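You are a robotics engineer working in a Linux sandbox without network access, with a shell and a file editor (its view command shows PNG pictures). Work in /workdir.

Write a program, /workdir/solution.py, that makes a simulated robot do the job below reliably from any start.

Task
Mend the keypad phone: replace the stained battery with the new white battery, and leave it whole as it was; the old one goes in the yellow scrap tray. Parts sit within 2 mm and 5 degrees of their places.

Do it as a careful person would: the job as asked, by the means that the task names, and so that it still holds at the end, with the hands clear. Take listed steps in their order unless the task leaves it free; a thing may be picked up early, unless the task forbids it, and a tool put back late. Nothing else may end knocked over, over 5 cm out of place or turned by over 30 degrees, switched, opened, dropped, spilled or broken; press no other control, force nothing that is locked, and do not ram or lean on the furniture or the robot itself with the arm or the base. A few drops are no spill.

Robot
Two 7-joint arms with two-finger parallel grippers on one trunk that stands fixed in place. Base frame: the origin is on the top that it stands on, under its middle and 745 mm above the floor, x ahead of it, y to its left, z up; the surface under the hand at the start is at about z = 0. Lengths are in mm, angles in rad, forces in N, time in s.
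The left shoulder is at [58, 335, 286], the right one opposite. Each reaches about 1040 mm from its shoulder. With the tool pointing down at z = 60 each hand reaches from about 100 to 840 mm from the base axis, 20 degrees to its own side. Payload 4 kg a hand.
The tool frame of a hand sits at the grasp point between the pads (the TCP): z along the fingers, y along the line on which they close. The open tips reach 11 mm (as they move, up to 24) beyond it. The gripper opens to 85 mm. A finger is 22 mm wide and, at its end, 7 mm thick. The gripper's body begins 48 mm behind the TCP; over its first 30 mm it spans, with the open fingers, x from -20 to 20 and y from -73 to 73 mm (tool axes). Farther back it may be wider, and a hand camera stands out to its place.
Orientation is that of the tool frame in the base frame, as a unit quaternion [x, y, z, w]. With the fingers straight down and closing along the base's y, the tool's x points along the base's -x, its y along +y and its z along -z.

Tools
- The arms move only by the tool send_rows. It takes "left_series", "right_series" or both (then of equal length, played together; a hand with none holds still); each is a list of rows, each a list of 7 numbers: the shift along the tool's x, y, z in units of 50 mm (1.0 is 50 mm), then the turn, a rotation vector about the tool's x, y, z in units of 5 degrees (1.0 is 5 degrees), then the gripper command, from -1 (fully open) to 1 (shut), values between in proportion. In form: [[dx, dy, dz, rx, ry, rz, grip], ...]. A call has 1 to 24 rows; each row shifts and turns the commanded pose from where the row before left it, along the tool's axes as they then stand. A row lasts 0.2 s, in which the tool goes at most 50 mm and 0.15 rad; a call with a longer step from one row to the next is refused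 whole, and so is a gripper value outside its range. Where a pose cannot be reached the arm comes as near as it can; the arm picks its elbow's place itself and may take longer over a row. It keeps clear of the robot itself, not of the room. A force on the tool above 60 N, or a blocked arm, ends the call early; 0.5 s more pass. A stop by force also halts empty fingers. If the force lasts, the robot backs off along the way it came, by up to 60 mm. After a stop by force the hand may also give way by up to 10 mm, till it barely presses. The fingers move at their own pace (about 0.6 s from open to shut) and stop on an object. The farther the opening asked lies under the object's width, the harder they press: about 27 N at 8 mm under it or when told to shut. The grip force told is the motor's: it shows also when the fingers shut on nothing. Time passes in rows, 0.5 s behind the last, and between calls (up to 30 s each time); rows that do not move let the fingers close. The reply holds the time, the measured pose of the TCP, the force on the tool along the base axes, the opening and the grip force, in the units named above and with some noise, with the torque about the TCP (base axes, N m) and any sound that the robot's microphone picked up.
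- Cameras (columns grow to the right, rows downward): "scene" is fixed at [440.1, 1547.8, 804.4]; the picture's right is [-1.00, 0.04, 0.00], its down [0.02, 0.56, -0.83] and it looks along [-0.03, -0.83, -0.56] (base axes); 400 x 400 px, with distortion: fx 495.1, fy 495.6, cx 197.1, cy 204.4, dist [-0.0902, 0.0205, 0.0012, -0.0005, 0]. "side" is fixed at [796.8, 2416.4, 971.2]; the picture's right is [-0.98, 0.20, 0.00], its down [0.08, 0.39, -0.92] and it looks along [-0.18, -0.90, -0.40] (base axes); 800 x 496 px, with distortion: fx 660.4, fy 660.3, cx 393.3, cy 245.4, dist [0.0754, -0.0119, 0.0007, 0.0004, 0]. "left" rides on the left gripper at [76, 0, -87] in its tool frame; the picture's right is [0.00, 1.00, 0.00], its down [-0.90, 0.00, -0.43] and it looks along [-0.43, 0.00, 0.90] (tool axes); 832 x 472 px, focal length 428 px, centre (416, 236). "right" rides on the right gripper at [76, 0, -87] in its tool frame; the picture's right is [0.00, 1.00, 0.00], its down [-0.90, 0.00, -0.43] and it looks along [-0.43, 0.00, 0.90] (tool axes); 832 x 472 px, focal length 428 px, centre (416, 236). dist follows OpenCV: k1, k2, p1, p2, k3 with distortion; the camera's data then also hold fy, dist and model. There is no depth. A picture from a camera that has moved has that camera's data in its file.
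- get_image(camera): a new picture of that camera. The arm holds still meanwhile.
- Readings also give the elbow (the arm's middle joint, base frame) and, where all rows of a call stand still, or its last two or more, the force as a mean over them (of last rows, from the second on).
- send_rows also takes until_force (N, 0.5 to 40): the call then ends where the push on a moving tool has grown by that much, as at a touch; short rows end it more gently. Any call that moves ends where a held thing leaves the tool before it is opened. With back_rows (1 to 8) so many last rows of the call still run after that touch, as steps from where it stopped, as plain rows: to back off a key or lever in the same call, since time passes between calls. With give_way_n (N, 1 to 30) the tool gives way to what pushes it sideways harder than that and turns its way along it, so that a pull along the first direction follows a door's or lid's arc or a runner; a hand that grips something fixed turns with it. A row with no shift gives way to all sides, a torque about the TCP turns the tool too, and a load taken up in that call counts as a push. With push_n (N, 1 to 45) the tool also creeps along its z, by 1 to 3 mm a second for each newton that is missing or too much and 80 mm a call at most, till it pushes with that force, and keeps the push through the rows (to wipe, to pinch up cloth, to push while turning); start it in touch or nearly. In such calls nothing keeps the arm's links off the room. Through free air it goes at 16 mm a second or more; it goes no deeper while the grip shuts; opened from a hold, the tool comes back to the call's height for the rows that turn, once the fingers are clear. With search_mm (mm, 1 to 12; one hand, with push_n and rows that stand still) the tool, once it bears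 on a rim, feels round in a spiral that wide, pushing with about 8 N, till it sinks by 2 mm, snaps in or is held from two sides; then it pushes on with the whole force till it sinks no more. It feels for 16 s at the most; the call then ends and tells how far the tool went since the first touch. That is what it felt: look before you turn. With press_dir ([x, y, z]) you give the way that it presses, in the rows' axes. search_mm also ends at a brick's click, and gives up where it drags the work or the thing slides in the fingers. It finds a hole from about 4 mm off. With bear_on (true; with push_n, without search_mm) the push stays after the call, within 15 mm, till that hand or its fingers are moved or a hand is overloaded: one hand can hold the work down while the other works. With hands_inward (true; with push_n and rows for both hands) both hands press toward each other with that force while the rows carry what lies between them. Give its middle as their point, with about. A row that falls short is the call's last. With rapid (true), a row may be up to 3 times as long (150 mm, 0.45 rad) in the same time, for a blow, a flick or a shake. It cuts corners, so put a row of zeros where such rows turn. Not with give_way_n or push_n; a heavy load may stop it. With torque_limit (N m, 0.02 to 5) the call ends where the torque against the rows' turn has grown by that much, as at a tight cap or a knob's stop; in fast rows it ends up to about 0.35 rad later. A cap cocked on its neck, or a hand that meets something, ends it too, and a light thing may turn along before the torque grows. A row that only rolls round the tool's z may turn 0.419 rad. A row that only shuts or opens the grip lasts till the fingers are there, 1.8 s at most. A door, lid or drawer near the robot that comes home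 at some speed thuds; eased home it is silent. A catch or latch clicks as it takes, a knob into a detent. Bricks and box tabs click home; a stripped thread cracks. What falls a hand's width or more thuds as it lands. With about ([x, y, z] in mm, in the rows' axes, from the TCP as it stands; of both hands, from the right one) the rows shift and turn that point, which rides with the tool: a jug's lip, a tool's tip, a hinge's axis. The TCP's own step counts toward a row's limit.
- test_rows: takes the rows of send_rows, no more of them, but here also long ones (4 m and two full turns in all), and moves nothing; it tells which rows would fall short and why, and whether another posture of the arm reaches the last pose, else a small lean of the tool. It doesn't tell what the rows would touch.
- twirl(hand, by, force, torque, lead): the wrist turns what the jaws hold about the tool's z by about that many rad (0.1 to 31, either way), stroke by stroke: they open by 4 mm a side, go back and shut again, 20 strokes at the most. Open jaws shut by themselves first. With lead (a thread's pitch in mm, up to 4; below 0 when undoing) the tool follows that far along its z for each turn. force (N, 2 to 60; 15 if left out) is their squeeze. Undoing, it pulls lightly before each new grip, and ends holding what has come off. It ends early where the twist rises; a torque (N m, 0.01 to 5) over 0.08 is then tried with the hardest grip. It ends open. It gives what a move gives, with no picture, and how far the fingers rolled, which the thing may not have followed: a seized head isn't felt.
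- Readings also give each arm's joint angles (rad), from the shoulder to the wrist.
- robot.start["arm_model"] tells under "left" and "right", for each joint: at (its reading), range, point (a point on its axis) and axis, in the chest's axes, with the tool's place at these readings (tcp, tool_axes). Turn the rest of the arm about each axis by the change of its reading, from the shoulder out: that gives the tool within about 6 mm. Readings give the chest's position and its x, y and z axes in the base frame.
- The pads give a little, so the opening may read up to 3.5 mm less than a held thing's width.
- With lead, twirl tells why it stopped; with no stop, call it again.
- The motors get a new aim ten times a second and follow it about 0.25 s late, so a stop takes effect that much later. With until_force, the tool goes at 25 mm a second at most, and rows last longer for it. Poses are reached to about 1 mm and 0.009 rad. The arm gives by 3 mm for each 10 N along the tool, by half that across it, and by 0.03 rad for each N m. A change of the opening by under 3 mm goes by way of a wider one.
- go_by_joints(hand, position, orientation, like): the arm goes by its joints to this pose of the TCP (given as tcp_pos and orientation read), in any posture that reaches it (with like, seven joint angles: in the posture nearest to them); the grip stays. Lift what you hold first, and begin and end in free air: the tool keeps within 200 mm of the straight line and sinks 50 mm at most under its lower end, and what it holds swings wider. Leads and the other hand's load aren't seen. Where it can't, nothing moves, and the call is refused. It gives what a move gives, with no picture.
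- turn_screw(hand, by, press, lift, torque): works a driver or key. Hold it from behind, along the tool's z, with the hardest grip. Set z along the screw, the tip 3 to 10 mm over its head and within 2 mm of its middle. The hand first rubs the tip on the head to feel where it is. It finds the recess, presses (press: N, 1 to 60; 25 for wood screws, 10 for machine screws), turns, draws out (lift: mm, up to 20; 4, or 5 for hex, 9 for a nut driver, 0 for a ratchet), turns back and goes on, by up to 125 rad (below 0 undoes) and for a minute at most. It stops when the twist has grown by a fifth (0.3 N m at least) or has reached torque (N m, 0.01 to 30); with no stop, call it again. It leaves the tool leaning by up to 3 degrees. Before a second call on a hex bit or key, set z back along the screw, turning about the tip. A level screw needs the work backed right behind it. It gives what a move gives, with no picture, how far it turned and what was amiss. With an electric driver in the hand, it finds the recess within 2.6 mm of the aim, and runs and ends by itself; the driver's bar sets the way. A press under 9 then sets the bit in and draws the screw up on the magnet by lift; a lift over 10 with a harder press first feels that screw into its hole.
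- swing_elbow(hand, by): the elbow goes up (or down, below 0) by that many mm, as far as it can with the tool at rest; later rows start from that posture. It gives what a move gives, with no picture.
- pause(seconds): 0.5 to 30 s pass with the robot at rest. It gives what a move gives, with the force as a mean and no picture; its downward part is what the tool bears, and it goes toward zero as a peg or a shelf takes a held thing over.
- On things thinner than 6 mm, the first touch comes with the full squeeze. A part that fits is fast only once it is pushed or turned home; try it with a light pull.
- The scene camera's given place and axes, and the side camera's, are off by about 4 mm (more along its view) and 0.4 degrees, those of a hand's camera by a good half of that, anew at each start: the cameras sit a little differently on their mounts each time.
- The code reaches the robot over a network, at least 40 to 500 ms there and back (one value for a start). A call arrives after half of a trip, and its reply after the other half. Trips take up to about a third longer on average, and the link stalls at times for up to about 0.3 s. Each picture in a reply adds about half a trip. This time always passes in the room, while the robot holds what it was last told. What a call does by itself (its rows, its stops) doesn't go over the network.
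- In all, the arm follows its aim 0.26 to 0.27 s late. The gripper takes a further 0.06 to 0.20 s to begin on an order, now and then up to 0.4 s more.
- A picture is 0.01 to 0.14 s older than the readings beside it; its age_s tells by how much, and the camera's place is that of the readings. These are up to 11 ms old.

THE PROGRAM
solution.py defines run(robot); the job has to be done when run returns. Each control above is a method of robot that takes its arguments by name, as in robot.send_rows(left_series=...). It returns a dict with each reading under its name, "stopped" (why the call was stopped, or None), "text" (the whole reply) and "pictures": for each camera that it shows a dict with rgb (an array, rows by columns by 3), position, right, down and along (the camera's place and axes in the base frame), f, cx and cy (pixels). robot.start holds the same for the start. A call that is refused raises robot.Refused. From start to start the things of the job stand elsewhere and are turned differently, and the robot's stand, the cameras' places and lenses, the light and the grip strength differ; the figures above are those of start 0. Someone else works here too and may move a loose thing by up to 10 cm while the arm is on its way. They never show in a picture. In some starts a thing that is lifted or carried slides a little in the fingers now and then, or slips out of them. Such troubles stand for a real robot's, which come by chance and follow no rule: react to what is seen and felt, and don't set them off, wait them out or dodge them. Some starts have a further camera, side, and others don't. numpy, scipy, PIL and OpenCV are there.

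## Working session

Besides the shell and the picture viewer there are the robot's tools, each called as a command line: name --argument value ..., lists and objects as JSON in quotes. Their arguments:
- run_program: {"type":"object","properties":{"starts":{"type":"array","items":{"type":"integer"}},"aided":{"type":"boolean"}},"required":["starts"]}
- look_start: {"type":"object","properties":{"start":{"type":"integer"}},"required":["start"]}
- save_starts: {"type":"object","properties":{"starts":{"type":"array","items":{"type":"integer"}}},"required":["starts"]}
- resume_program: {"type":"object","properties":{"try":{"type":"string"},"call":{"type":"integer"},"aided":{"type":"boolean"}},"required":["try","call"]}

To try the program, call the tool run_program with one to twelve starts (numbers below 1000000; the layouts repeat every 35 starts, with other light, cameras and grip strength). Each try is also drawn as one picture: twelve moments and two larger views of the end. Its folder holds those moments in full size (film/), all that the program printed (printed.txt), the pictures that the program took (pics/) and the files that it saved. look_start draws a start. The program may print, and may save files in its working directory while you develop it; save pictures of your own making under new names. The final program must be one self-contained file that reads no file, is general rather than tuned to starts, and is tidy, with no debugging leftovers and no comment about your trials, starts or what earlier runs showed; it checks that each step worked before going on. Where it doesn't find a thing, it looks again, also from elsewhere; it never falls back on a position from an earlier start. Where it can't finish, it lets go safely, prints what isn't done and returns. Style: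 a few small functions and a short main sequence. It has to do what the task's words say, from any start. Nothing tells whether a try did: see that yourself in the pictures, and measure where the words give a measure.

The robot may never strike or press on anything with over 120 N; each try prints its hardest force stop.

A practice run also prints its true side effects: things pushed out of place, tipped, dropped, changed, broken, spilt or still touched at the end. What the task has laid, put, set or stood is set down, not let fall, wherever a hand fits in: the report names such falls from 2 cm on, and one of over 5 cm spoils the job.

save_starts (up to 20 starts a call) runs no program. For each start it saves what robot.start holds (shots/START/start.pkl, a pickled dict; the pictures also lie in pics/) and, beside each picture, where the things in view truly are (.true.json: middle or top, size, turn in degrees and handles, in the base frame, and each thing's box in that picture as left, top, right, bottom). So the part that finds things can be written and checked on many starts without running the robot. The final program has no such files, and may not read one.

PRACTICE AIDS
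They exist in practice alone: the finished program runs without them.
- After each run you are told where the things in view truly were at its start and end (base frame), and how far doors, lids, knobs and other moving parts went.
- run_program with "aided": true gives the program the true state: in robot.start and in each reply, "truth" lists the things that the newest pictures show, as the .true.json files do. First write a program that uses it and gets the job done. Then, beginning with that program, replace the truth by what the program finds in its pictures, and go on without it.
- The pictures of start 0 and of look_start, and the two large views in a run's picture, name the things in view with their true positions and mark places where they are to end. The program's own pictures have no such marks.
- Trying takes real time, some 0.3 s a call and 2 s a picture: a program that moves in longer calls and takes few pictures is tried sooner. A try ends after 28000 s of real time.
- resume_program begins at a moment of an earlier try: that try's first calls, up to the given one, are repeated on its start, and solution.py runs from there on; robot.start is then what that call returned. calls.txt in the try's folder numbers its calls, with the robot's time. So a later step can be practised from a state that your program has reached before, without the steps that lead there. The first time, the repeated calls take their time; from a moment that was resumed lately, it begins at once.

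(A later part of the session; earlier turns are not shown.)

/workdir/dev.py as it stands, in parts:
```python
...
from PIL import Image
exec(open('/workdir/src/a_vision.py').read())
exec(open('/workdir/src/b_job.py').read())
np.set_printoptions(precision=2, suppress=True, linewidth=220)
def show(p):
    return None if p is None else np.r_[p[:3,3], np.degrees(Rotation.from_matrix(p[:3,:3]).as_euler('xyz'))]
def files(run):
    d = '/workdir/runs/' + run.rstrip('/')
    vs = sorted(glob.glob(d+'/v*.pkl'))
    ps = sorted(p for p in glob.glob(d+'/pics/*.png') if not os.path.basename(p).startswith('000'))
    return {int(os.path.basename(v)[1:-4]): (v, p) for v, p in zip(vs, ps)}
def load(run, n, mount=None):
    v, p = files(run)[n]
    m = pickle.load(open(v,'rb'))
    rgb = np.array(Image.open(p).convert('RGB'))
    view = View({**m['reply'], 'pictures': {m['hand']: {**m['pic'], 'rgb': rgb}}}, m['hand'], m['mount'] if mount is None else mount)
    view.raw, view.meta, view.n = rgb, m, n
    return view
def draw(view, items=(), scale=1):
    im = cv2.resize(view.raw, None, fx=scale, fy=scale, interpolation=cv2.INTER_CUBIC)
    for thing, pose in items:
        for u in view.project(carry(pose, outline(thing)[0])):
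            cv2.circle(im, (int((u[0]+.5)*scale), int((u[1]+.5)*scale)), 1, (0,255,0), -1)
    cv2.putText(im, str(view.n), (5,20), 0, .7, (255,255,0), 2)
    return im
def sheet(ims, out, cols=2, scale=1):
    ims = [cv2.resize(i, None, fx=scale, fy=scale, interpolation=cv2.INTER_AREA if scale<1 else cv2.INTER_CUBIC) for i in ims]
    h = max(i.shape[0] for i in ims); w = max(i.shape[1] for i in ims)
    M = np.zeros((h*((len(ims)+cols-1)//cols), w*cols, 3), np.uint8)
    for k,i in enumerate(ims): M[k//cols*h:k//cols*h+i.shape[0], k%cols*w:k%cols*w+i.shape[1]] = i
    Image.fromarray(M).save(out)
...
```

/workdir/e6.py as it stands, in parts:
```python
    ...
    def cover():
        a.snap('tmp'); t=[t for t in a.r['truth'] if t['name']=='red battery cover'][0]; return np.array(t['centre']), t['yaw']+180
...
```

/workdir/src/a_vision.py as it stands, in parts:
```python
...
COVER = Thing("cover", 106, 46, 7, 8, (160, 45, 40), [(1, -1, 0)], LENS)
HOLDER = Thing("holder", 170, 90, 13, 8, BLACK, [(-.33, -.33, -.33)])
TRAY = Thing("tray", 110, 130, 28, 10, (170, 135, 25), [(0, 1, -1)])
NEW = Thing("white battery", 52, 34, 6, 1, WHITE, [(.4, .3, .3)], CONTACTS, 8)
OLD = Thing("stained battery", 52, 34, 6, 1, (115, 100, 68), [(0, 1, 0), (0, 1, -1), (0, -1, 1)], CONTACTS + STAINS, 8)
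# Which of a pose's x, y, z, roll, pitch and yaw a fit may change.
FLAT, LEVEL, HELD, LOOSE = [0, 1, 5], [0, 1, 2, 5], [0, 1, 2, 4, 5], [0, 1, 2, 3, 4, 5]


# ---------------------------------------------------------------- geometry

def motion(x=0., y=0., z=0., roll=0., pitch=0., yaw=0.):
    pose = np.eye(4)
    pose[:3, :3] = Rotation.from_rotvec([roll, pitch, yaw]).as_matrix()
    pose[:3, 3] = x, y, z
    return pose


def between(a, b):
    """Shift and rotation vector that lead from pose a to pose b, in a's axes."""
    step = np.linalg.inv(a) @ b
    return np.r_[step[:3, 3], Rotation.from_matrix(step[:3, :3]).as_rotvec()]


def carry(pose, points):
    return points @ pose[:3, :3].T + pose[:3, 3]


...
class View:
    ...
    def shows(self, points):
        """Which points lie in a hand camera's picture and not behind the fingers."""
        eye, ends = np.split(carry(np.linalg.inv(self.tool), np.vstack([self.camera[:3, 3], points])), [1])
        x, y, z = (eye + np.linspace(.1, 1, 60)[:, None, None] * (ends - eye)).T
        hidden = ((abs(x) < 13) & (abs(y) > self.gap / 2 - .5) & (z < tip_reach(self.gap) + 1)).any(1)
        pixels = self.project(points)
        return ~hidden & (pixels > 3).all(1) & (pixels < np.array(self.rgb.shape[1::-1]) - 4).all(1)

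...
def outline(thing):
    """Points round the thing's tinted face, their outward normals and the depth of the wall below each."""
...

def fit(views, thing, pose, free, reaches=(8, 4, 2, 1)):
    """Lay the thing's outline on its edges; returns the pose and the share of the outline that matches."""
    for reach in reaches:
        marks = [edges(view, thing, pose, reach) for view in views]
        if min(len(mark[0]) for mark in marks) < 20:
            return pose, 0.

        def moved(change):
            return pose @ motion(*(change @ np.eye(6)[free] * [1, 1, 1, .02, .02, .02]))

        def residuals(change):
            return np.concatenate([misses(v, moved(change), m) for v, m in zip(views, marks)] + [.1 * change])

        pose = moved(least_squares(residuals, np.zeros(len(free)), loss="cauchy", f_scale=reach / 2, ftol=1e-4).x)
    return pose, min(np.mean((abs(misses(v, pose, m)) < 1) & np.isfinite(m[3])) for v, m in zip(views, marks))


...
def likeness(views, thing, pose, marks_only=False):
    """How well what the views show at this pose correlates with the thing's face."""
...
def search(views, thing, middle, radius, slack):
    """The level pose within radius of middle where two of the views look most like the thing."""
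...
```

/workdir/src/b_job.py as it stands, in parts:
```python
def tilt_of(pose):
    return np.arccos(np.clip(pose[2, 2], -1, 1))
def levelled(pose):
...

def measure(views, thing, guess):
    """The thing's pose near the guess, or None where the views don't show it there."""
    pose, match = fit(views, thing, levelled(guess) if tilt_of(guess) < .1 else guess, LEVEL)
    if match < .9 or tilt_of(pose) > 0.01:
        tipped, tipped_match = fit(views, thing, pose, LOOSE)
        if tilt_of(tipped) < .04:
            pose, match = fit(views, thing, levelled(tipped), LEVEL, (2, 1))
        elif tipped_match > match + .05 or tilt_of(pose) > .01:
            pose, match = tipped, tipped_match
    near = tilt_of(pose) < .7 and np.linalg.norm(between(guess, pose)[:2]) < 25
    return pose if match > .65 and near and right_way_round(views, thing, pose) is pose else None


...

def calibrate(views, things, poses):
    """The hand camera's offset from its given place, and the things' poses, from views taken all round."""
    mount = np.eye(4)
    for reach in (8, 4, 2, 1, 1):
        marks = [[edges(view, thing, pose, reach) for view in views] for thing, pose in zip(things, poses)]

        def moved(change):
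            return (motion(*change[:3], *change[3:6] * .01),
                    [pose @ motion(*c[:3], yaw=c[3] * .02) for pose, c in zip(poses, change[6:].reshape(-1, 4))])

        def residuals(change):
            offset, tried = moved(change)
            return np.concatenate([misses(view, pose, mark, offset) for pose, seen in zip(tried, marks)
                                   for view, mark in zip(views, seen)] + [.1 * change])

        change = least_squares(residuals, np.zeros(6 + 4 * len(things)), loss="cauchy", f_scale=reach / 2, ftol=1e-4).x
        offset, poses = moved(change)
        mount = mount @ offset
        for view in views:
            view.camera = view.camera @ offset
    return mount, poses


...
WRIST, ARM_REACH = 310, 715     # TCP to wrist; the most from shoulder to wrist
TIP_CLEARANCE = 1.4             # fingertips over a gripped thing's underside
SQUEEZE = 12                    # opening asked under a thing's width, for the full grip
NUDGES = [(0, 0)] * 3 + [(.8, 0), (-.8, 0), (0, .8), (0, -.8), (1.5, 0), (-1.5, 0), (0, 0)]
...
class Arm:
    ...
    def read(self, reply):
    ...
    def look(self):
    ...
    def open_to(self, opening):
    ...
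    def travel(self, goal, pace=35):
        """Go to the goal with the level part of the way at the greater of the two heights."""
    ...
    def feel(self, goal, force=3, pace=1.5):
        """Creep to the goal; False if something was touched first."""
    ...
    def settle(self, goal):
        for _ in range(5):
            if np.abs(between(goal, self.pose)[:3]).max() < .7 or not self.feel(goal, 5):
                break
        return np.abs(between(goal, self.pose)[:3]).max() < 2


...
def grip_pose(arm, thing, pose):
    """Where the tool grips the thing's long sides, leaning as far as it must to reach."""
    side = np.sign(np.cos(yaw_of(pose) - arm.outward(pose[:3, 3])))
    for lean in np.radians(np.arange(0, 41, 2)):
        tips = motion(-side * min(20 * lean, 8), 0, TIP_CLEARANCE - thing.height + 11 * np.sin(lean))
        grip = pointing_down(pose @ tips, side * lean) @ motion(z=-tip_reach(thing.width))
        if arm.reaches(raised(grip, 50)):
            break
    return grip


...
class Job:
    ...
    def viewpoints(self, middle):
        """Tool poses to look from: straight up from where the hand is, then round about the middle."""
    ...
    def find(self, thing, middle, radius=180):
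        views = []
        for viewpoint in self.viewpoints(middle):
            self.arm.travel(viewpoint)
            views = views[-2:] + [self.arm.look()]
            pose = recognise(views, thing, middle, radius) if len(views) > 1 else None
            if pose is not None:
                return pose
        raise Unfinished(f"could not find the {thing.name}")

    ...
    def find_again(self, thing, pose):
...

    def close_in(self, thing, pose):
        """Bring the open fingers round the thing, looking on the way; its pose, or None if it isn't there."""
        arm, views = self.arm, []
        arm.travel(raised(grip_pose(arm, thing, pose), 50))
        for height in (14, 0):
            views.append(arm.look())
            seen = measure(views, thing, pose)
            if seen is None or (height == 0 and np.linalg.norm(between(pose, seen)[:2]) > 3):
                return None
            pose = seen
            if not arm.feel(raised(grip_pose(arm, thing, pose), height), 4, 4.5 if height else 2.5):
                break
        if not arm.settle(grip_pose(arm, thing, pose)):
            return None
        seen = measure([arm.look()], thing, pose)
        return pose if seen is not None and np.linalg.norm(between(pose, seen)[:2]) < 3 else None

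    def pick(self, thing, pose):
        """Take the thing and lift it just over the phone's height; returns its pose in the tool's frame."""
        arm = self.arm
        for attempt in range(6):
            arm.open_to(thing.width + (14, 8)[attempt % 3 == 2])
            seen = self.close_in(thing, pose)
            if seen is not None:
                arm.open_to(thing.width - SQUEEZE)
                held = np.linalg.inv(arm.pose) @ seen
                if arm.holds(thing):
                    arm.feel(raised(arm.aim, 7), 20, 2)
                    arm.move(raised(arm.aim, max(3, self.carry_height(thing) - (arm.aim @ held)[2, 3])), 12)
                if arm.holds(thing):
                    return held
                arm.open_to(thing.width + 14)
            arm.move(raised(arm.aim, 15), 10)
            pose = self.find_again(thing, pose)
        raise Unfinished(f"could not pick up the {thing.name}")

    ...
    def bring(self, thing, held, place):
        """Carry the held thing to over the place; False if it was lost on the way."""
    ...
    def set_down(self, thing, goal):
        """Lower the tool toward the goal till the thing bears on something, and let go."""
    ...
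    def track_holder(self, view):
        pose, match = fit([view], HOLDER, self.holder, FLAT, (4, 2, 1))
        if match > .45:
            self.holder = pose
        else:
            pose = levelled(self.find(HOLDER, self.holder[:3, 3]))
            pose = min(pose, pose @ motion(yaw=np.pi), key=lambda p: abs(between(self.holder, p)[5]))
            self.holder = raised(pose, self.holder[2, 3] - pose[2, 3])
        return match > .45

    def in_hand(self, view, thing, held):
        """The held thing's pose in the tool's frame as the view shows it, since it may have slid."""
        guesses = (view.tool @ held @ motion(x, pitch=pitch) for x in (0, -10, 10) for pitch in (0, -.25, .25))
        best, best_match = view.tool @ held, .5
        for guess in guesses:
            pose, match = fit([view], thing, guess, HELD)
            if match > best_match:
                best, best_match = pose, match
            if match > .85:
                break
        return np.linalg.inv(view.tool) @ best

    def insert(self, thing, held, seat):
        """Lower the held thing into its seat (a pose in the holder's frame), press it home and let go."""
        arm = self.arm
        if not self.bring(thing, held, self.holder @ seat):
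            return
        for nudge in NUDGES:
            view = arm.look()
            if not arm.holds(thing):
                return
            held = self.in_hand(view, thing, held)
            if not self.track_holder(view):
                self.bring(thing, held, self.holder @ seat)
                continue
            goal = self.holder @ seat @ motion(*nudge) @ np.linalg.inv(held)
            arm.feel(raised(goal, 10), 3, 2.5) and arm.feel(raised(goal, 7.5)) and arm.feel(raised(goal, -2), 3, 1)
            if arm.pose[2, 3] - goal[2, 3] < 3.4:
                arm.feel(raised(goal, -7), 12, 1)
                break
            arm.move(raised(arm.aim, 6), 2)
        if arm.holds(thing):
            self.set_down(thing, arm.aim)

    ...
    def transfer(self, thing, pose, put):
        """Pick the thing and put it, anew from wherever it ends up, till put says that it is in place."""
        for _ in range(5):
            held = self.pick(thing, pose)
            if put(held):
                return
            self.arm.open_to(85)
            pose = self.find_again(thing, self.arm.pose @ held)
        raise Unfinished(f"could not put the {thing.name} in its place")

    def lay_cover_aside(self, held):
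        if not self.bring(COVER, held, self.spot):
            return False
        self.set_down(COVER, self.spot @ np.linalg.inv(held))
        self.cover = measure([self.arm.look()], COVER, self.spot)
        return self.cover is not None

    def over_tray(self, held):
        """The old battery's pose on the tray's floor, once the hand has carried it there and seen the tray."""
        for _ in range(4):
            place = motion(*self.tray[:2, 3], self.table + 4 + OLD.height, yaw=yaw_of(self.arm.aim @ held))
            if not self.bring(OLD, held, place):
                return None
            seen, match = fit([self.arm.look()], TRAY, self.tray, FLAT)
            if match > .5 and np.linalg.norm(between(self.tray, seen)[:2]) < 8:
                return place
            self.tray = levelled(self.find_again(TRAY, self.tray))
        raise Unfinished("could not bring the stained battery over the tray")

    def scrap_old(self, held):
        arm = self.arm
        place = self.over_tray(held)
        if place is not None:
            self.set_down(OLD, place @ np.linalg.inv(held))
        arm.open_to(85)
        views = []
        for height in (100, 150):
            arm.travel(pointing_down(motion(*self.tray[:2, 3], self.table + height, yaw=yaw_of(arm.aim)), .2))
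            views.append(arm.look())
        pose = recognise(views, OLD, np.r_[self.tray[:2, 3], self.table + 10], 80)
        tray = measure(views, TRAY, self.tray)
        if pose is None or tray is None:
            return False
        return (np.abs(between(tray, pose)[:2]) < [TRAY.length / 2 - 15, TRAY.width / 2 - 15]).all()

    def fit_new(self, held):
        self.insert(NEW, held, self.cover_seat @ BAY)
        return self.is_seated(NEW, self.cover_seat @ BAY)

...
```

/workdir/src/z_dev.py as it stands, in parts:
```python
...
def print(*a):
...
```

```bash
cd /workdir && python3 - <<'E'
s = open('src/b_job.py').read()
old = s[s.index("def measure("):s.index("def calibrate")]
new = '''def best_fit(views, thing, trials, least):
    """The fit that matches best, and over least, of the trials (guess, free, reaches); the earlier wins a close race."""
    best = None
    for trial in trials:
        pose, match = fit(views, thing, *trial)
        if match > least and tilt_of(pose) < .8 and right_way_round(views, thing, pose) is pose:
            best, least = pose, match + .04
        if least > 1:
            break
    return best


def measure(views, thing, guess):
    """The thing's pose near the guess, or None where the views don't show it there."""
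    trials = [(start, free, reaches) for start, free in ((levelled(guess), LEVEL), (guess, LOOSE)) for reaches in (NEAR, FAR)]
    pose = best_fit(views, thing, trials, .65)
    return pose if pose is not None and np.linalg.norm(between(guess, pose)[:2]) < 25 else None


def recognise(views, thing, middle, radius):
    """The thing's pose within radius of middle if two views agree on it, else None."""
    for rise in (0, 18, -14):
        guess = search(views, thing, middle + [0, 0, rise], radius, 4)
        showing = [view for view in views if view.shows(carry(guess, outline(thing)[0])).mean() > .7]
        if len(showing) > 1:
            rough = fit(showing, thing, guess, LEVEL)[0]
            for pose in (measure(showing, thing, right_way_round(showing, thing, start)) for start in (rough, guess)):
                if pose is None or abs(pose[2, 3] - middle[2]) > 45:
                    continue
                if not thing.marks or likeness(showing, thing, pose) > .7:
                    return pose
    return None


'''
s = s.replace(old, new)
s = s.replace("TIP_CLEARANCE = 1.4             # fingertips over a gripped thing's underside\n", "GRIP_DEPTH = 5                  # fingertips under a gripped thing's top\n")
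s = s.replace("TIP_CLEARANCE - thing.height + 11 * np.sin(lean))", "11 * np.sin(lean) - GRIP_DEPTH)")
old = s[s.index("    def close_in("):s.index("    def pick(")]
new = '''    def locate(self, thing, guess):
        pose = measure([self.arm.look()], thing, guess)
        return self.find_again(thing, guess) if pose is None else pose

    def close_in(self, thing, pose):
        """Bring the open fingers round the thing, looking on the way; its pose, or None if it isn't there."""
        arm, views = self.arm, []
        arm.travel(grip_pose(arm, thing, pose @ motion(z=50)))
        for height, pace, leeway in ((14, 4.5, 25), (0, 2.5, 3)):
            views.append(arm.look())
            seen = measure(views, thing, pose)
            if seen is None or np.linalg.norm(between(pose, seen)[:2]) > leeway:
                return None
            pose = seen
            if not arm.feel(grip_pose(arm, thing, pose @ motion(z=height)), 4, pace):
                break
        if not arm.settle(grip_pose(arm, thing, pose)):
            return None
        seen = measure([arm.look()], thing, pose)
        return pose if seen is not None and np.linalg.norm(between(pose, seen)[:2]) < 3 else None

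'''
s = s.replace(old, new)
old = s[s.index("        guesses = (view.tool @ held"):s.index("    def insert(")]
new = '''        guess = view.tool @ held
        trials = [(guess @ motion(x, pitch=pitch), HELD, NEAR) for pitch in (0, -.15, .15, -.3, .3) for x in (0, -5, 5, -10, 10)]
        pose = best_fit([view], thing, trials, .5)
        return held if pose is None else np.linalg.inv(view.tool) @ pose

'''
s = s.replace(old, new)
old = s[s.index("    def lay_cover_aside("):s.index("    def over_tray(")]
new = '''    def lay_cover_aside(self, held):
        if not self.bring(COVER, held, self.spot):
            return False
        self.set_down(COVER, self.spot @ np.linalg.inv(held))
        self.cover = self.locate(COVER, self.spot)
        return self.cover[2, 3] < self.table + COVER.height + 4

'''
s = s.replace(old, new)
old = s[s.index("    def scrap_old("):s.index("    def fit_new(")]
new = '''    def scrap_old(self, held):
        place = self.over_tray(held)
        if place is None:
            battery = self.find_again(OLD, self.arm.pose @ held)
        else:
            self.set_down(OLD, place @ np.linalg.inv(held))
            battery = self.locate(OLD, place)
        self.tray = levelled(self.locate(TRAY, self.tray))
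        x, y, z = between(self.tray, battery)[:3]
        return abs(x) < TRAY.length / 2 and abs(y) < TRAY.width / 2 and z < -10

'''
s = s.replace(old, new)
s = s.replace('''        for _ in range(5):
            held = self.pick(thing, pose)''','''        for _ in range(8):
            held = self.pick(thing, pose)''')
s = s.replace('''            self.arm.open_to(85)
            pose = self.find_again(thing, self.arm.pose @ held)''','''            pose = self.find_again(thing, self.arm.pose @ held)''')
s = s.replace('''        views = []
        for viewpoint in self.viewpoints(middle):
''','''        views = []
        for viewpoint in self.viewpoints(middle):
''')
s = s.replace("pose, match = fit([view], HOLDER, self.holder, FLAT, (4, 2, 1))", "pose, match = fit([view], HOLDER, self.holder, FLAT, NEAR)")
open('src/b_job.py','w').write(s)
s = open('src/a_vision.py').read()
s = s.replace('''[0, 1, 2, 3, 4, 5]
''','''[0, 1, 2, 3, 4, 5]
# How far from the guess a fit looks for edges, round by round.
NEAR, FAR = (4, 2, 1), (8, 4, 2, 1)
''')
s = s.replace("reaches=(8, 4, 2, 1)", "reaches=FAR")
open('src/a_vision.py','w').write(s)
E
cat > t_rec.py <<'E'
from t_bat2 import *
import sys, time
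# recognise() on every run of consecutive find views, against the truth
NAMES = {'cover':'red battery cover','white battery':'white battery','stained battery':'stained battery'}
for run in sys.argv[1:]:
    F = files(run); ns = sorted(F); truth = {}; prev = []
    out = []
    for n in ns:
        m = pickle.load(open(F[n][0],'rb'))
        for t in m['reply'].get('truth') or []:
            if 'centre' in t: truth[t['name']] = t
        if 'find_again' not in m['who']: prev = []; continue
        prev = prev[-2:] + [load(run, n)]
        if len(prev) < 2: continue
        for th in (OLD, NEW):
            t = truth.get(NAMES[th.name])
            if t is None: continue
            c = np.array(t['centre']) + [0,0,3]
            vis = sum(v.shows(c + np.array([[20,20,0],[-20,-20,0],[20,-20,0],[-20,20,0]])).all() for v in prev)
            t0 = time.time(); p = recognise(prev, th, np.r_[c[:2]+[40,-30], 20], 180)
            ok = 'none' if p is None else ('ok' if np.linalg.norm(p[:3,3]-c) < 6 else 'WRONG %s' % show(p))
            out.append(f"{n}{th.name[0]}{vis}:{ok}" + (f"({time.time()-t0:.0f}s)" if p is None else ''))
    print(run, ' '.join(out), flush=True)
E
(timeout 560 python3 t_rec.py 013_start8 013_start9 013_start14 > a.txt & timeout 560 python3 t_rec.py 013_start1 013_start2 > b.txt; wait); cat a.txt b.txt
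```

```text
013_start8 68s2:ok 68w1:ok 71s3:ok 71w2:ok 74s3:ok 74w3:ok 76s3:ok 76w3:ok 87s2:ok 87w0:none(5s) 90s3:ok 90w0:ok 93s3:ok 93w1:ok 95s2:ok 95w2:ok 97s2:ok 97w3:ok 99s2:ok 99w3:ok 101s3:ok 101w2:ok 133s2:ok 133w0:none(6s) 144s2:ok 144w0:none(5s) 147s3:ok 147w0:ok 150s2:ok 150w0:ok 152s1:none(7s) 152w1:ok 154s0:none(6s) 154w1:ok 156s1:none(7s) 156w1:ok 158s2:ok 158w0:ok 160s3:ok 160w0:none(8s) 162s2:ok 162w1:none(8s) 164s1:none(7s) 164w2:ok
013_start9 97s0:none(5s) 97w2:ok
013_start14 99s0:none(6s) 99w2:ok
013_start1 77s2:ok 77w0:none(6s) 88s2:ok 88w0:ok 121s2:none(6s) 121w2:ok 132s2:none(5s) 132w2:ok 135s3:none(9s) 135w3:ok 138s3:none(8s) 138w3:ok 140s3:none(7s) 140w3:ok 142s2:none(8s) 142w2:ok 144s1:none(9s) 144w1:none(7s) 146s1:none(7s) 146w1:none(7s) 148s2:none(8s) 148w2:ok 150s2:none(7s) 150w2:ok 152s1:none(8s) 152w1:none(8s)
013_start2 79s2:ok 79w0:none(5s) 82s3:ok 82w0:none(7s) 84s3:ok 84w0:none(8s) 86s3:ok 86w0:WRONG [ 460.56  515.2     1.19    3.28  -14.96 -137.49] 88s3:ok 88w0:none(8s) 90s3:ok 90w0:none(8s) 92s3:ok 92w0:none(7s) 94s2:WRONG [327.93 392.38   1.72   0.     0.    45.58] 94w0:none(6s) 96s2:ok 96w0:none(8s)
```

```bash
cd /workdir && cat > t_one.py <<'E'
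from t_bat2 import *
import dev
vs=[load('013_start2',n) for n in (82,84,86)]
p = recognise(vs, NEW, np.r_[637+40,618-30,20.],180); print(show(p))
sh=[v for v in vs if v.shows(carry(p, outline(NEW)[0])).mean()>.7]
print([v.n for v in sh], fit(sh,NEW,p,LOOSE,(1,))[1], likeness(sh,NEW,p), likeness(sh,NEW,p,True))
ims=[draw(v,[(NEW,p)]) for v in sh]
for n in (82,):
    ims.append(draw(load('013_start9',n)))
sheet(ims,'v1.png',2)
E
python3 t_one.py
```

```text
[ 460.56  515.2     1.19    3.28  -14.96 -137.49]
[84, 86] 0.6904761904761905 0.7053794228023418 -0.19284899396515626
```

View /workdir/v1.png

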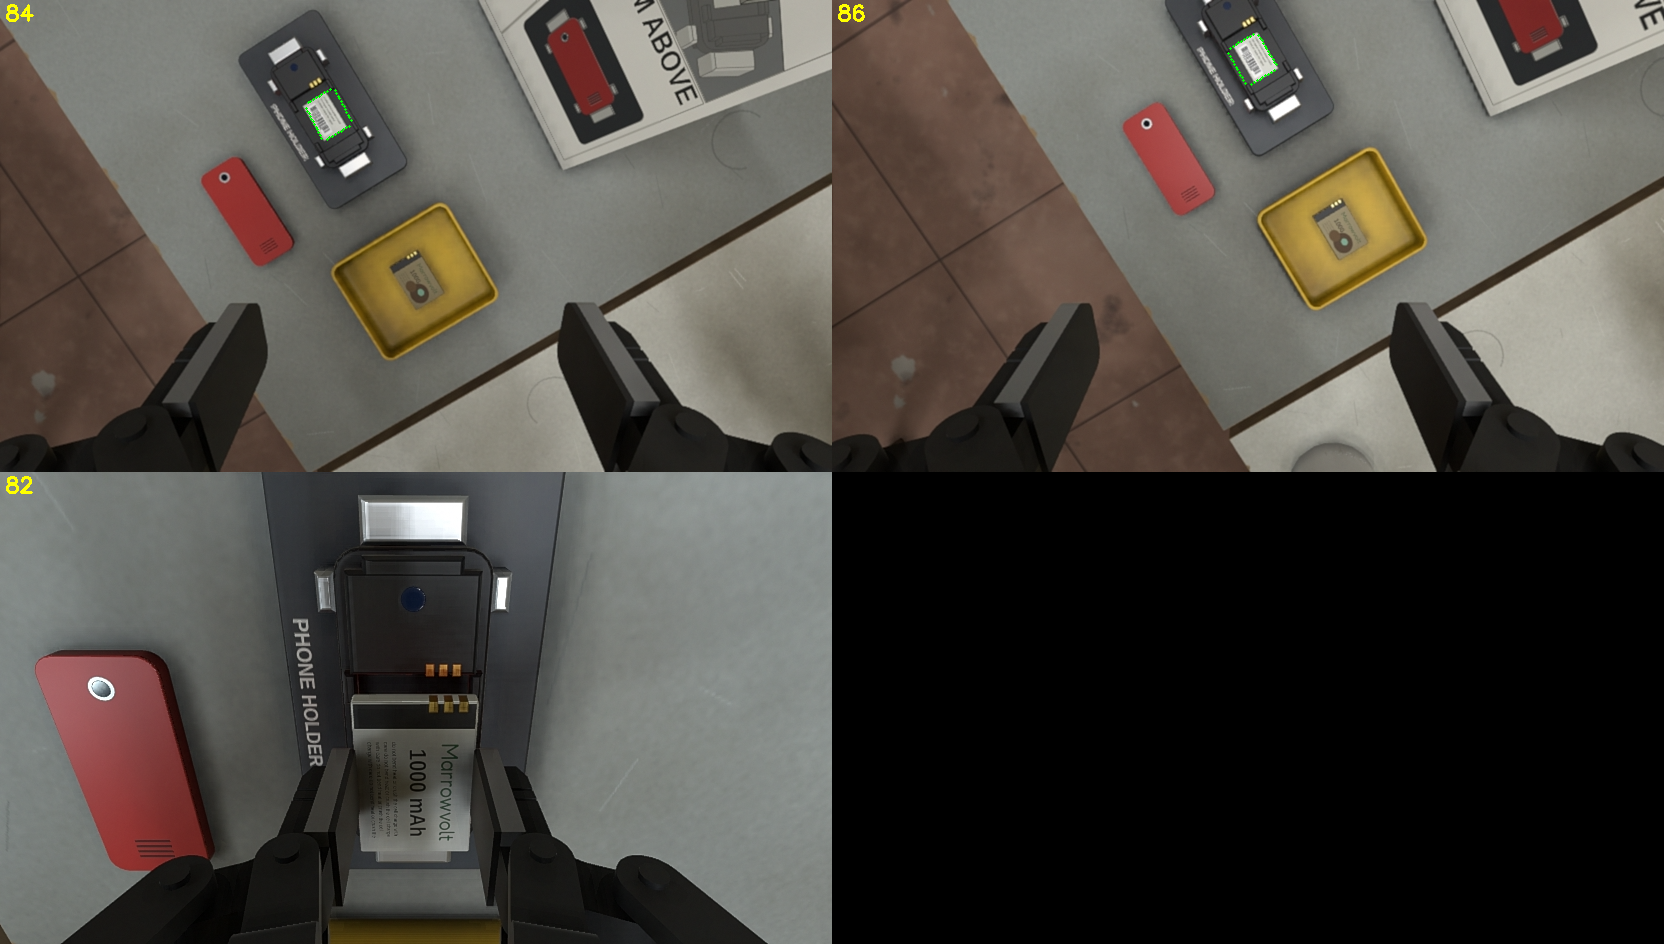

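```bash
cd /workdir && ls && cat build.sh && cat src/a_vision.py
```

```text
a.txt
b.txt
build.sh
dev.py
e1.py
e2.py
e3.py
e4.py
e5.py
e6.py
lay.py
lib.py
m_scene0.png
m_scene1.png
m_scene2.png
mont.py
pics
runs
scan.py
shots
solution.py
src
start0
t_bat.py
t_bat2.py
t_bat3.py
t_dims.py
t_face.py
t_faces.py
t_like.py
t_mount.py
t_one.py
t_rec.py
t_search.py
t_tray.py
v1.png
v2.png
v3.png
#!/bin/bash
cd /workdir
if [ "$1" = final ]; then cat src/a_vision.py src/b_job.py > solution.py; else cat src/a_vision.py src/b_job.py src/z_dev.py > solution.py; fi
python3 -c "import ast;ast.parse(open('solution.py').read())" && wc -l solution.py
"""Change the keypad phone's battery: cover off, old battery into the tray, new battery in, cover on.

Lengths are in mm, angles in rad, poses are 4 x 4 matrices in the base frame. A thing's pose has its
origin in the middle of its top face, z up and x toward its marked end (the lens, the contacts).
"""
from collections import namedtuple

import cv2
import numpy as np
from scipy.optimize import least_squares
from scipy.spatial.transform import Rotation

BLACK, GREY, WHITE, GOLD, BROWN = (30, 30, 30), (110, 110, 110), (200, 200, 200), (180, 145, 60), (60, 42, 28)

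# Marks on a thing's face: middle (x, y), half sizes, shape and colour.
OVAL, BOX = 2, 20
LENS = [(40, 0, 4.9, 4.9, OVAL, WHITE), (40, 0, 3.3, 3.3, OVAL, BLACK)]
CONTACTS = [(22, 0, 4, 17, BOX, BLACK)] + [(24.5, y, 1.5, 1.3, BOX, GOLD) for y in (-13, -9, -5)]
STAINS = [(-12.8, 4.8, 10.5, 9.3, OVAL, BROWN), (-2.3, 8.3, 6, 5.3, OVAL, BROWN), (-12.7, 3, 3.7, 3, OVAL, (105, 135, 115))]

# tints: mixes of red, green and blue in which the thing is brighter than what it may lie on
# band: the length of the black band at a battery's contacts
Thing = namedtuple("Thing", "name length width height corner colour tints marks band", defaults=((), 0))
COVER = Thing("cover", 106, 46, 7, 8, (160, 45, 40), [(1, -1, 0)], LENS)
HOLDER = Thing("holder", 170, 90, 13, 8, BLACK, [(-.33, -.33, -.33)])
TRAY = Thing("tray", 110, 130, 28, 10, (170, 135, 25), [(0, 1, -1)])
NEW = Thing("white battery", 52, 34, 6, 1, WHITE, [(.4, .3, .3)], CONTACTS, 8)
OLD = Thing("stained battery", 52, 34, 6, 1, (115, 100, 68), [(0, 1, 0), (0, 1, -1), (0, -1, 1)], CONTACTS + STAINS, 8)

# Which of a pose's x, y, z, roll, pitch and yaw a fit may change.
FLAT, LEVEL, HELD, LOOSE = [0, 1, 5], [0, 1, 2, 5], [0, 1, 2, 4, 5], [0, 1, 2, 3, 4, 5]
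# How far from the guess a fit looks for edges, round by round.
NEAR, FAR = (4, 2, 1), (8, 4, 2, 1)


# ---------------------------------------------------------------- geometry

def motion(x=0., y=0., z=0., roll=0., pitch=0., yaw=0.):
    pose = np.eye(4)
    pose[:3, :3] = Rotation.from_rotvec([roll, pitch, yaw]).as_matrix()
    pose[:3, 3] = x, y, z
    return pose


def between(a, b):
    """Shift and rotation vector that lead from pose a to pose b, in a's axes."""
    step = np.linalg.inv(a) @ b
    return np.r_[step[:3, 3], Rotation.from_matrix(step[:3, :3]).as_rotvec()]


def carry(pose, points):
    return points @ pose[:3, :3].T + pose[:3, 3]


def yaw_of(pose):
    return np.arctan2(pose[1, 0], pose[0, 0])


def tip_reach(gap):
    """How far the fingertips stand beyond the TCP; they swing outward as they shut."""
    return np.interp(gap, [0, 34, 46, 60, 85], [24.2, 23.1, 21.6, 19., 10.8])


def tool_pose(reply, hand):
    turn = Rotation.from_quat(reply[hand + "_orientation"]).as_rotvec()
    return motion(*reply[hand + "_tcp_pos"], *turn)


# ---------------------------------------------------------------- seeing

class View:
    """One picture, white-balanced and free of distortion, with the place of its camera."""

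    def __init__(self, reply, camera, mount=np.eye(4)):
        picture = reply["pictures"][camera]
        self.lens = np.array([[picture["f"], 0, picture["cx"]],
                              [0, picture.get("fy", picture["f"]), picture["cy"]], [0, 0, 1.]])
        rgb = np.array(picture["rgb"], np.float32)
        if "dist" in picture:
            rgb = cv2.undistort(rgb, self.lens, np.array(picture["dist"], float))
        some = rgb[::4, ::4].reshape(-1, 3) + 1
        grey = some[(some.min(1) > .55 * some.max(1)) & (some.mean(1) > np.median(some))]
        self.rgb = cv2.GaussianBlur(rgb, (0, 0), .7) * (128 / np.median(grey, 0))
        self.camera = np.eye(4)
        self.camera[:3] = np.transpose([picture[key] for key in ("right", "down", "along", "position")])
        self.camera = self.camera @ mount
        if camera in ("left", "right"):
            self.tool, self.gap = tool_pose(reply, camera), reply[camera + "_finger_gap"]

    def project(self, points, mount=np.eye(4)):
        rays = carry(np.linalg.inv(self.camera @ mount), points) @ self.lens.T
        return rays[:, :2] / rays[:, 2:]

    def colours(self, pixels):
        return cv2.remap(self.rgb, np.float32(pixels), None, cv2.INTER_CUBIC, borderMode=cv2.BORDER_REPLICATE)

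    def shows(self, points):
        """Which points lie in a hand camera's picture and not behind the fingers."""
        eye, ends = np.split(carry(np.linalg.inv(self.tool), np.vstack([self.camera[:3, 3], points])), [1])
        x, y, z = (eye + np.linspace(.1, 1, 60)[:, None, None] * (ends - eye)).T
        hidden = ((abs(x) < 13) & (abs(y) > self.gap / 2 - .5) & (z < tip_reach(self.gap) + 1)).any(1)
        pixels = self.project(points)
        return ~hidden & (pixels > 3).all(1) & (pixels < np.array(self.rgb.shape[1::-1]) - 4).all(1)

    def plan(self, image, frame, radius, step):
        """The image seen from above, as it falls on the frame's xy plane; columns are x, rows y."""
        grid = np.array([[step, 0, -radius], [0, step, -radius], [0, 0, 0], [0, 0, 1.]])
        warp = self.lens @ (np.linalg.inv(self.camera) @ frame @ grid)[:3]
        cells = np.arange(int(2 * radius / step) + 1)
        plan = cv2.warpPerspective(image, warp, (len(cells),) * 2, flags=cv2.WARP_INVERSE_MAP | cv2.INTER_LINEAR)
        plan[np.add.outer(warp[2, 1] * cells, warp[2, 0] * cells) + warp[2, 2] < 1] = 0
        return plan


def outline(thing):
    """Points round the thing's tinted face, their outward normals and the depth of the wall below each."""
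    back, front = -thing.length / 2, thing.length / 2 - thing.band
    radius, side = thing.corner, thing.width / 2 - thing.corner
    centres = np.array([[front - radius, side], [back + radius, side], [back + radius, -side], [front - radius, -side]])
    marks = []
    for i in range(4):
        marks += [(*centres[i], (i + t) * np.pi / 2) for t in np.linspace(0, 1, radius // 2 + 2)[1:-1]]
        count = int(np.linalg.norm(centres[i] - centres[(i + 1) % 4]) * 10 / thing.width ** .8)
        marks += [(*p, (i + 1) * np.pi / 2) for p in np.linspace(centres[i], centres[(i + 1) % 4], count // 2 + 2)[1:-1]]
    x, y, angle = np.transpose(marks)
    normals = np.c_[np.cos(angle), np.sin(angle), 0 * angle]
    points = np.c_[x, y, 0 * x] + radius * normals
    walls = np.where((normals[:, 0] > .9) & (thing.band > 0), 0., thing.height)
    if thing.marks is LENS:
        x, y, radius = LENS[0][:3]
        angle = np.linspace(0, 2 * np.pi, 20, endpoint=False)
        ring = np.c_[np.cos(angle), np.sin(angle), 0 * angle]
        points = np.vstack([points, ring * radius + [x, y, 0]])
        normals, walls = np.vstack([normals, -ring]), np.r_[walls, 0 * angle]
    return points, normals, walls


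def edges(view, thing, pose, reach):
    """Find the tint's steepest fall within reach (mm) of each visible outline point.

    Returns the points, the pixels found for them, the directions searched and each find's
    tolerance in pixels, which is wide where a wall shows and infinite where there is no edge.
    """
    points, normals, walls = outline(thing)
    eye = carry(np.linalg.inv(pose), view.camera[None, :3, 3])
    tops = view.project(carry(pose, points))
    points[:, 2] -= walls * (((eye - points) * normals).sum(1) > 0)
    pixels = view.project(carry(pose, points))
    along = view.project(carry(pose, points + np.cross([0, 0, 1], normals))) - pixels
    scale = np.linalg.norm(along, axis=1, keepdims=True)
    across = along[:, ::-1] * [-1, 1] / scale
    span = max(3, reach * np.median(scale))
    offsets = np.arange(-span, span + .1, .25)
    samples = pixels[:, None] + offsets[:, None] * across[:, None]
    slope = cv2.GaussianBlur(4 * np.gradient(view.colours(samples), axis=1), (9, 1), 2)
    fall = (-slope @ np.transpose(thing.tints)).max(2)
    peak = np.argmax(fall * (1 - .5 * (offsets / span) ** 2), 1)
    crest = np.clip(fall - .6 * fall[np.arange(len(peak)), peak, None], 1e-9, None) * (abs(offsets - offsets[peak, None]) < 2)
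    found = pixels + (crest @ offsets / crest.sum(1))[:, None] * across
    tolerance = np.where(fall.max(1) > 2.5, 1 + abs(((tops - pixels) * across).sum(1)), np.inf)
    seen = view.shows(carry(pose, points))
    return points[seen], found[seen], across[seen], tolerance[seen]


def misses(view, pose, marks, mount=np.eye(4)):
    points, found, across, tolerance = marks
    return ((view.project(carry(pose, points), mount) - found) * across).sum(1) / tolerance


def fit(views, thing, pose, free, reaches=FAR):
    """Lay the thing's outline on its edges; returns the pose and the share of the outline that matches."""
    for reach in reaches:
        marks = [edges(view, thing, pose, reach) for view in views]
        if min(len(mark[0]) for mark in marks) < 20:
            return pose, 0.

        def moved(change):
            return pose @ motion(*(change @ np.eye(6)[free] * [1, 1, 1, .02, .02, .02]))

        def residuals(change):
            return np.concatenate([misses(v, moved(change), m) for v, m in zip(views, marks)] + [.1 * change])

        pose = moved(least_squares(residuals, np.zeros(len(free)), loss="cauchy", f_scale=reach / 2, ftol=1e-4).x)
    return pose, min(np.mean((abs(misses(v, pose, m)) < 1) & np.isfinite(m[3])) for v, m in zip(views, marks))


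def painted(thing, step, margin):
    """A grid (x, y) over the thing's face and a margin round it, and the colours that belong there."""
    counts = (round((size / 2 + margin) / step) for size in (thing.length, thing.width))
    x, y = np.meshgrid(*(step * np.arange(-count, count + 1) for count in counts))
    face = np.where(((abs(x) < thing.length / 2) & (abs(y) < thing.width / 2))[..., None], thing.colour, GREY)
    for mark_x, mark_y, half_x, half_y, shape, colour in thing.marks:
        face[((x - mark_x) / half_x) ** shape + ((y - mark_y) / half_y) ** shape < 1] = colour
    return x, y, np.float32(face)


def likeness(views, thing, pose, marks_only=False):
    """How well what the views show at this pose correlates with the thing's face."""
    x, y, face = painted(thing, 1, -1)
    used = (face != thing.colour).any(2) | (not marks_only)
    points = carry(pose, np.dstack([x, y, 0 * x])[used])
    seen = np.mean([view.colours(view.project(points)[None]) for view in views], 0)
    return np.corrcoef(face[used].ravel(), seen.ravel())[0, 1]


def right_way_round(views, thing, pose):
    """The pose, or the one turned half round on the same face, whichever has the marks where they show."""
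    ways = [pose, pose @ motion(-thing.band, yaw=np.pi)]
    return max(ways, key=lambda way: likeness(views, thing, way, True)) if thing.marks else pose


def search(views, thing, middle, radius, slack):
    """The level pose within radius of middle where two of the views look most like the thing."""
    step, tint = max(thing.width / 20, radius / 250), np.float32(thing.tints[0])
    # The stained battery may be lighter or darker than its ground, so only its print counts.
    template = painted(thing, step, -1 if thing is OLD else 3 * step)[2] @ tint
    template = (template - template.mean()) / template.std() / template.size
    images = [view.rgb @ tint for view in views]
    best, best_score = None, -np.inf
    for yaw in np.radians(np.arange(0, 360 if thing.band else 180, 6)):
        frame, scores = motion(*middle, yaw=yaw), []
        for view, image in zip(views, images):
            plan = view.plan(image, frame, radius, step)
            variance = cv2.blur(plan ** 2, template.shape[::-1]) - cv2.blur(plan, template.shape[::-1]) ** 2
            score = cv2.filter2D(plan, -1, template) / np.sqrt(np.maximum(variance, 0) + 100)
            scores.append(.2 * score + .8 * cv2.dilate(score, np.ones((2 * round(slack / step) + 1,) * 2)))
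        score = np.sort(scores, 0)[-2:].sum(0)
        if score.max() > best_score:
            row, column = np.unravel_index(score.argmax(), score.shape)
            best, best_score = frame @ motion(column * step - radius, row * step - radius), score.max()
    return best
```

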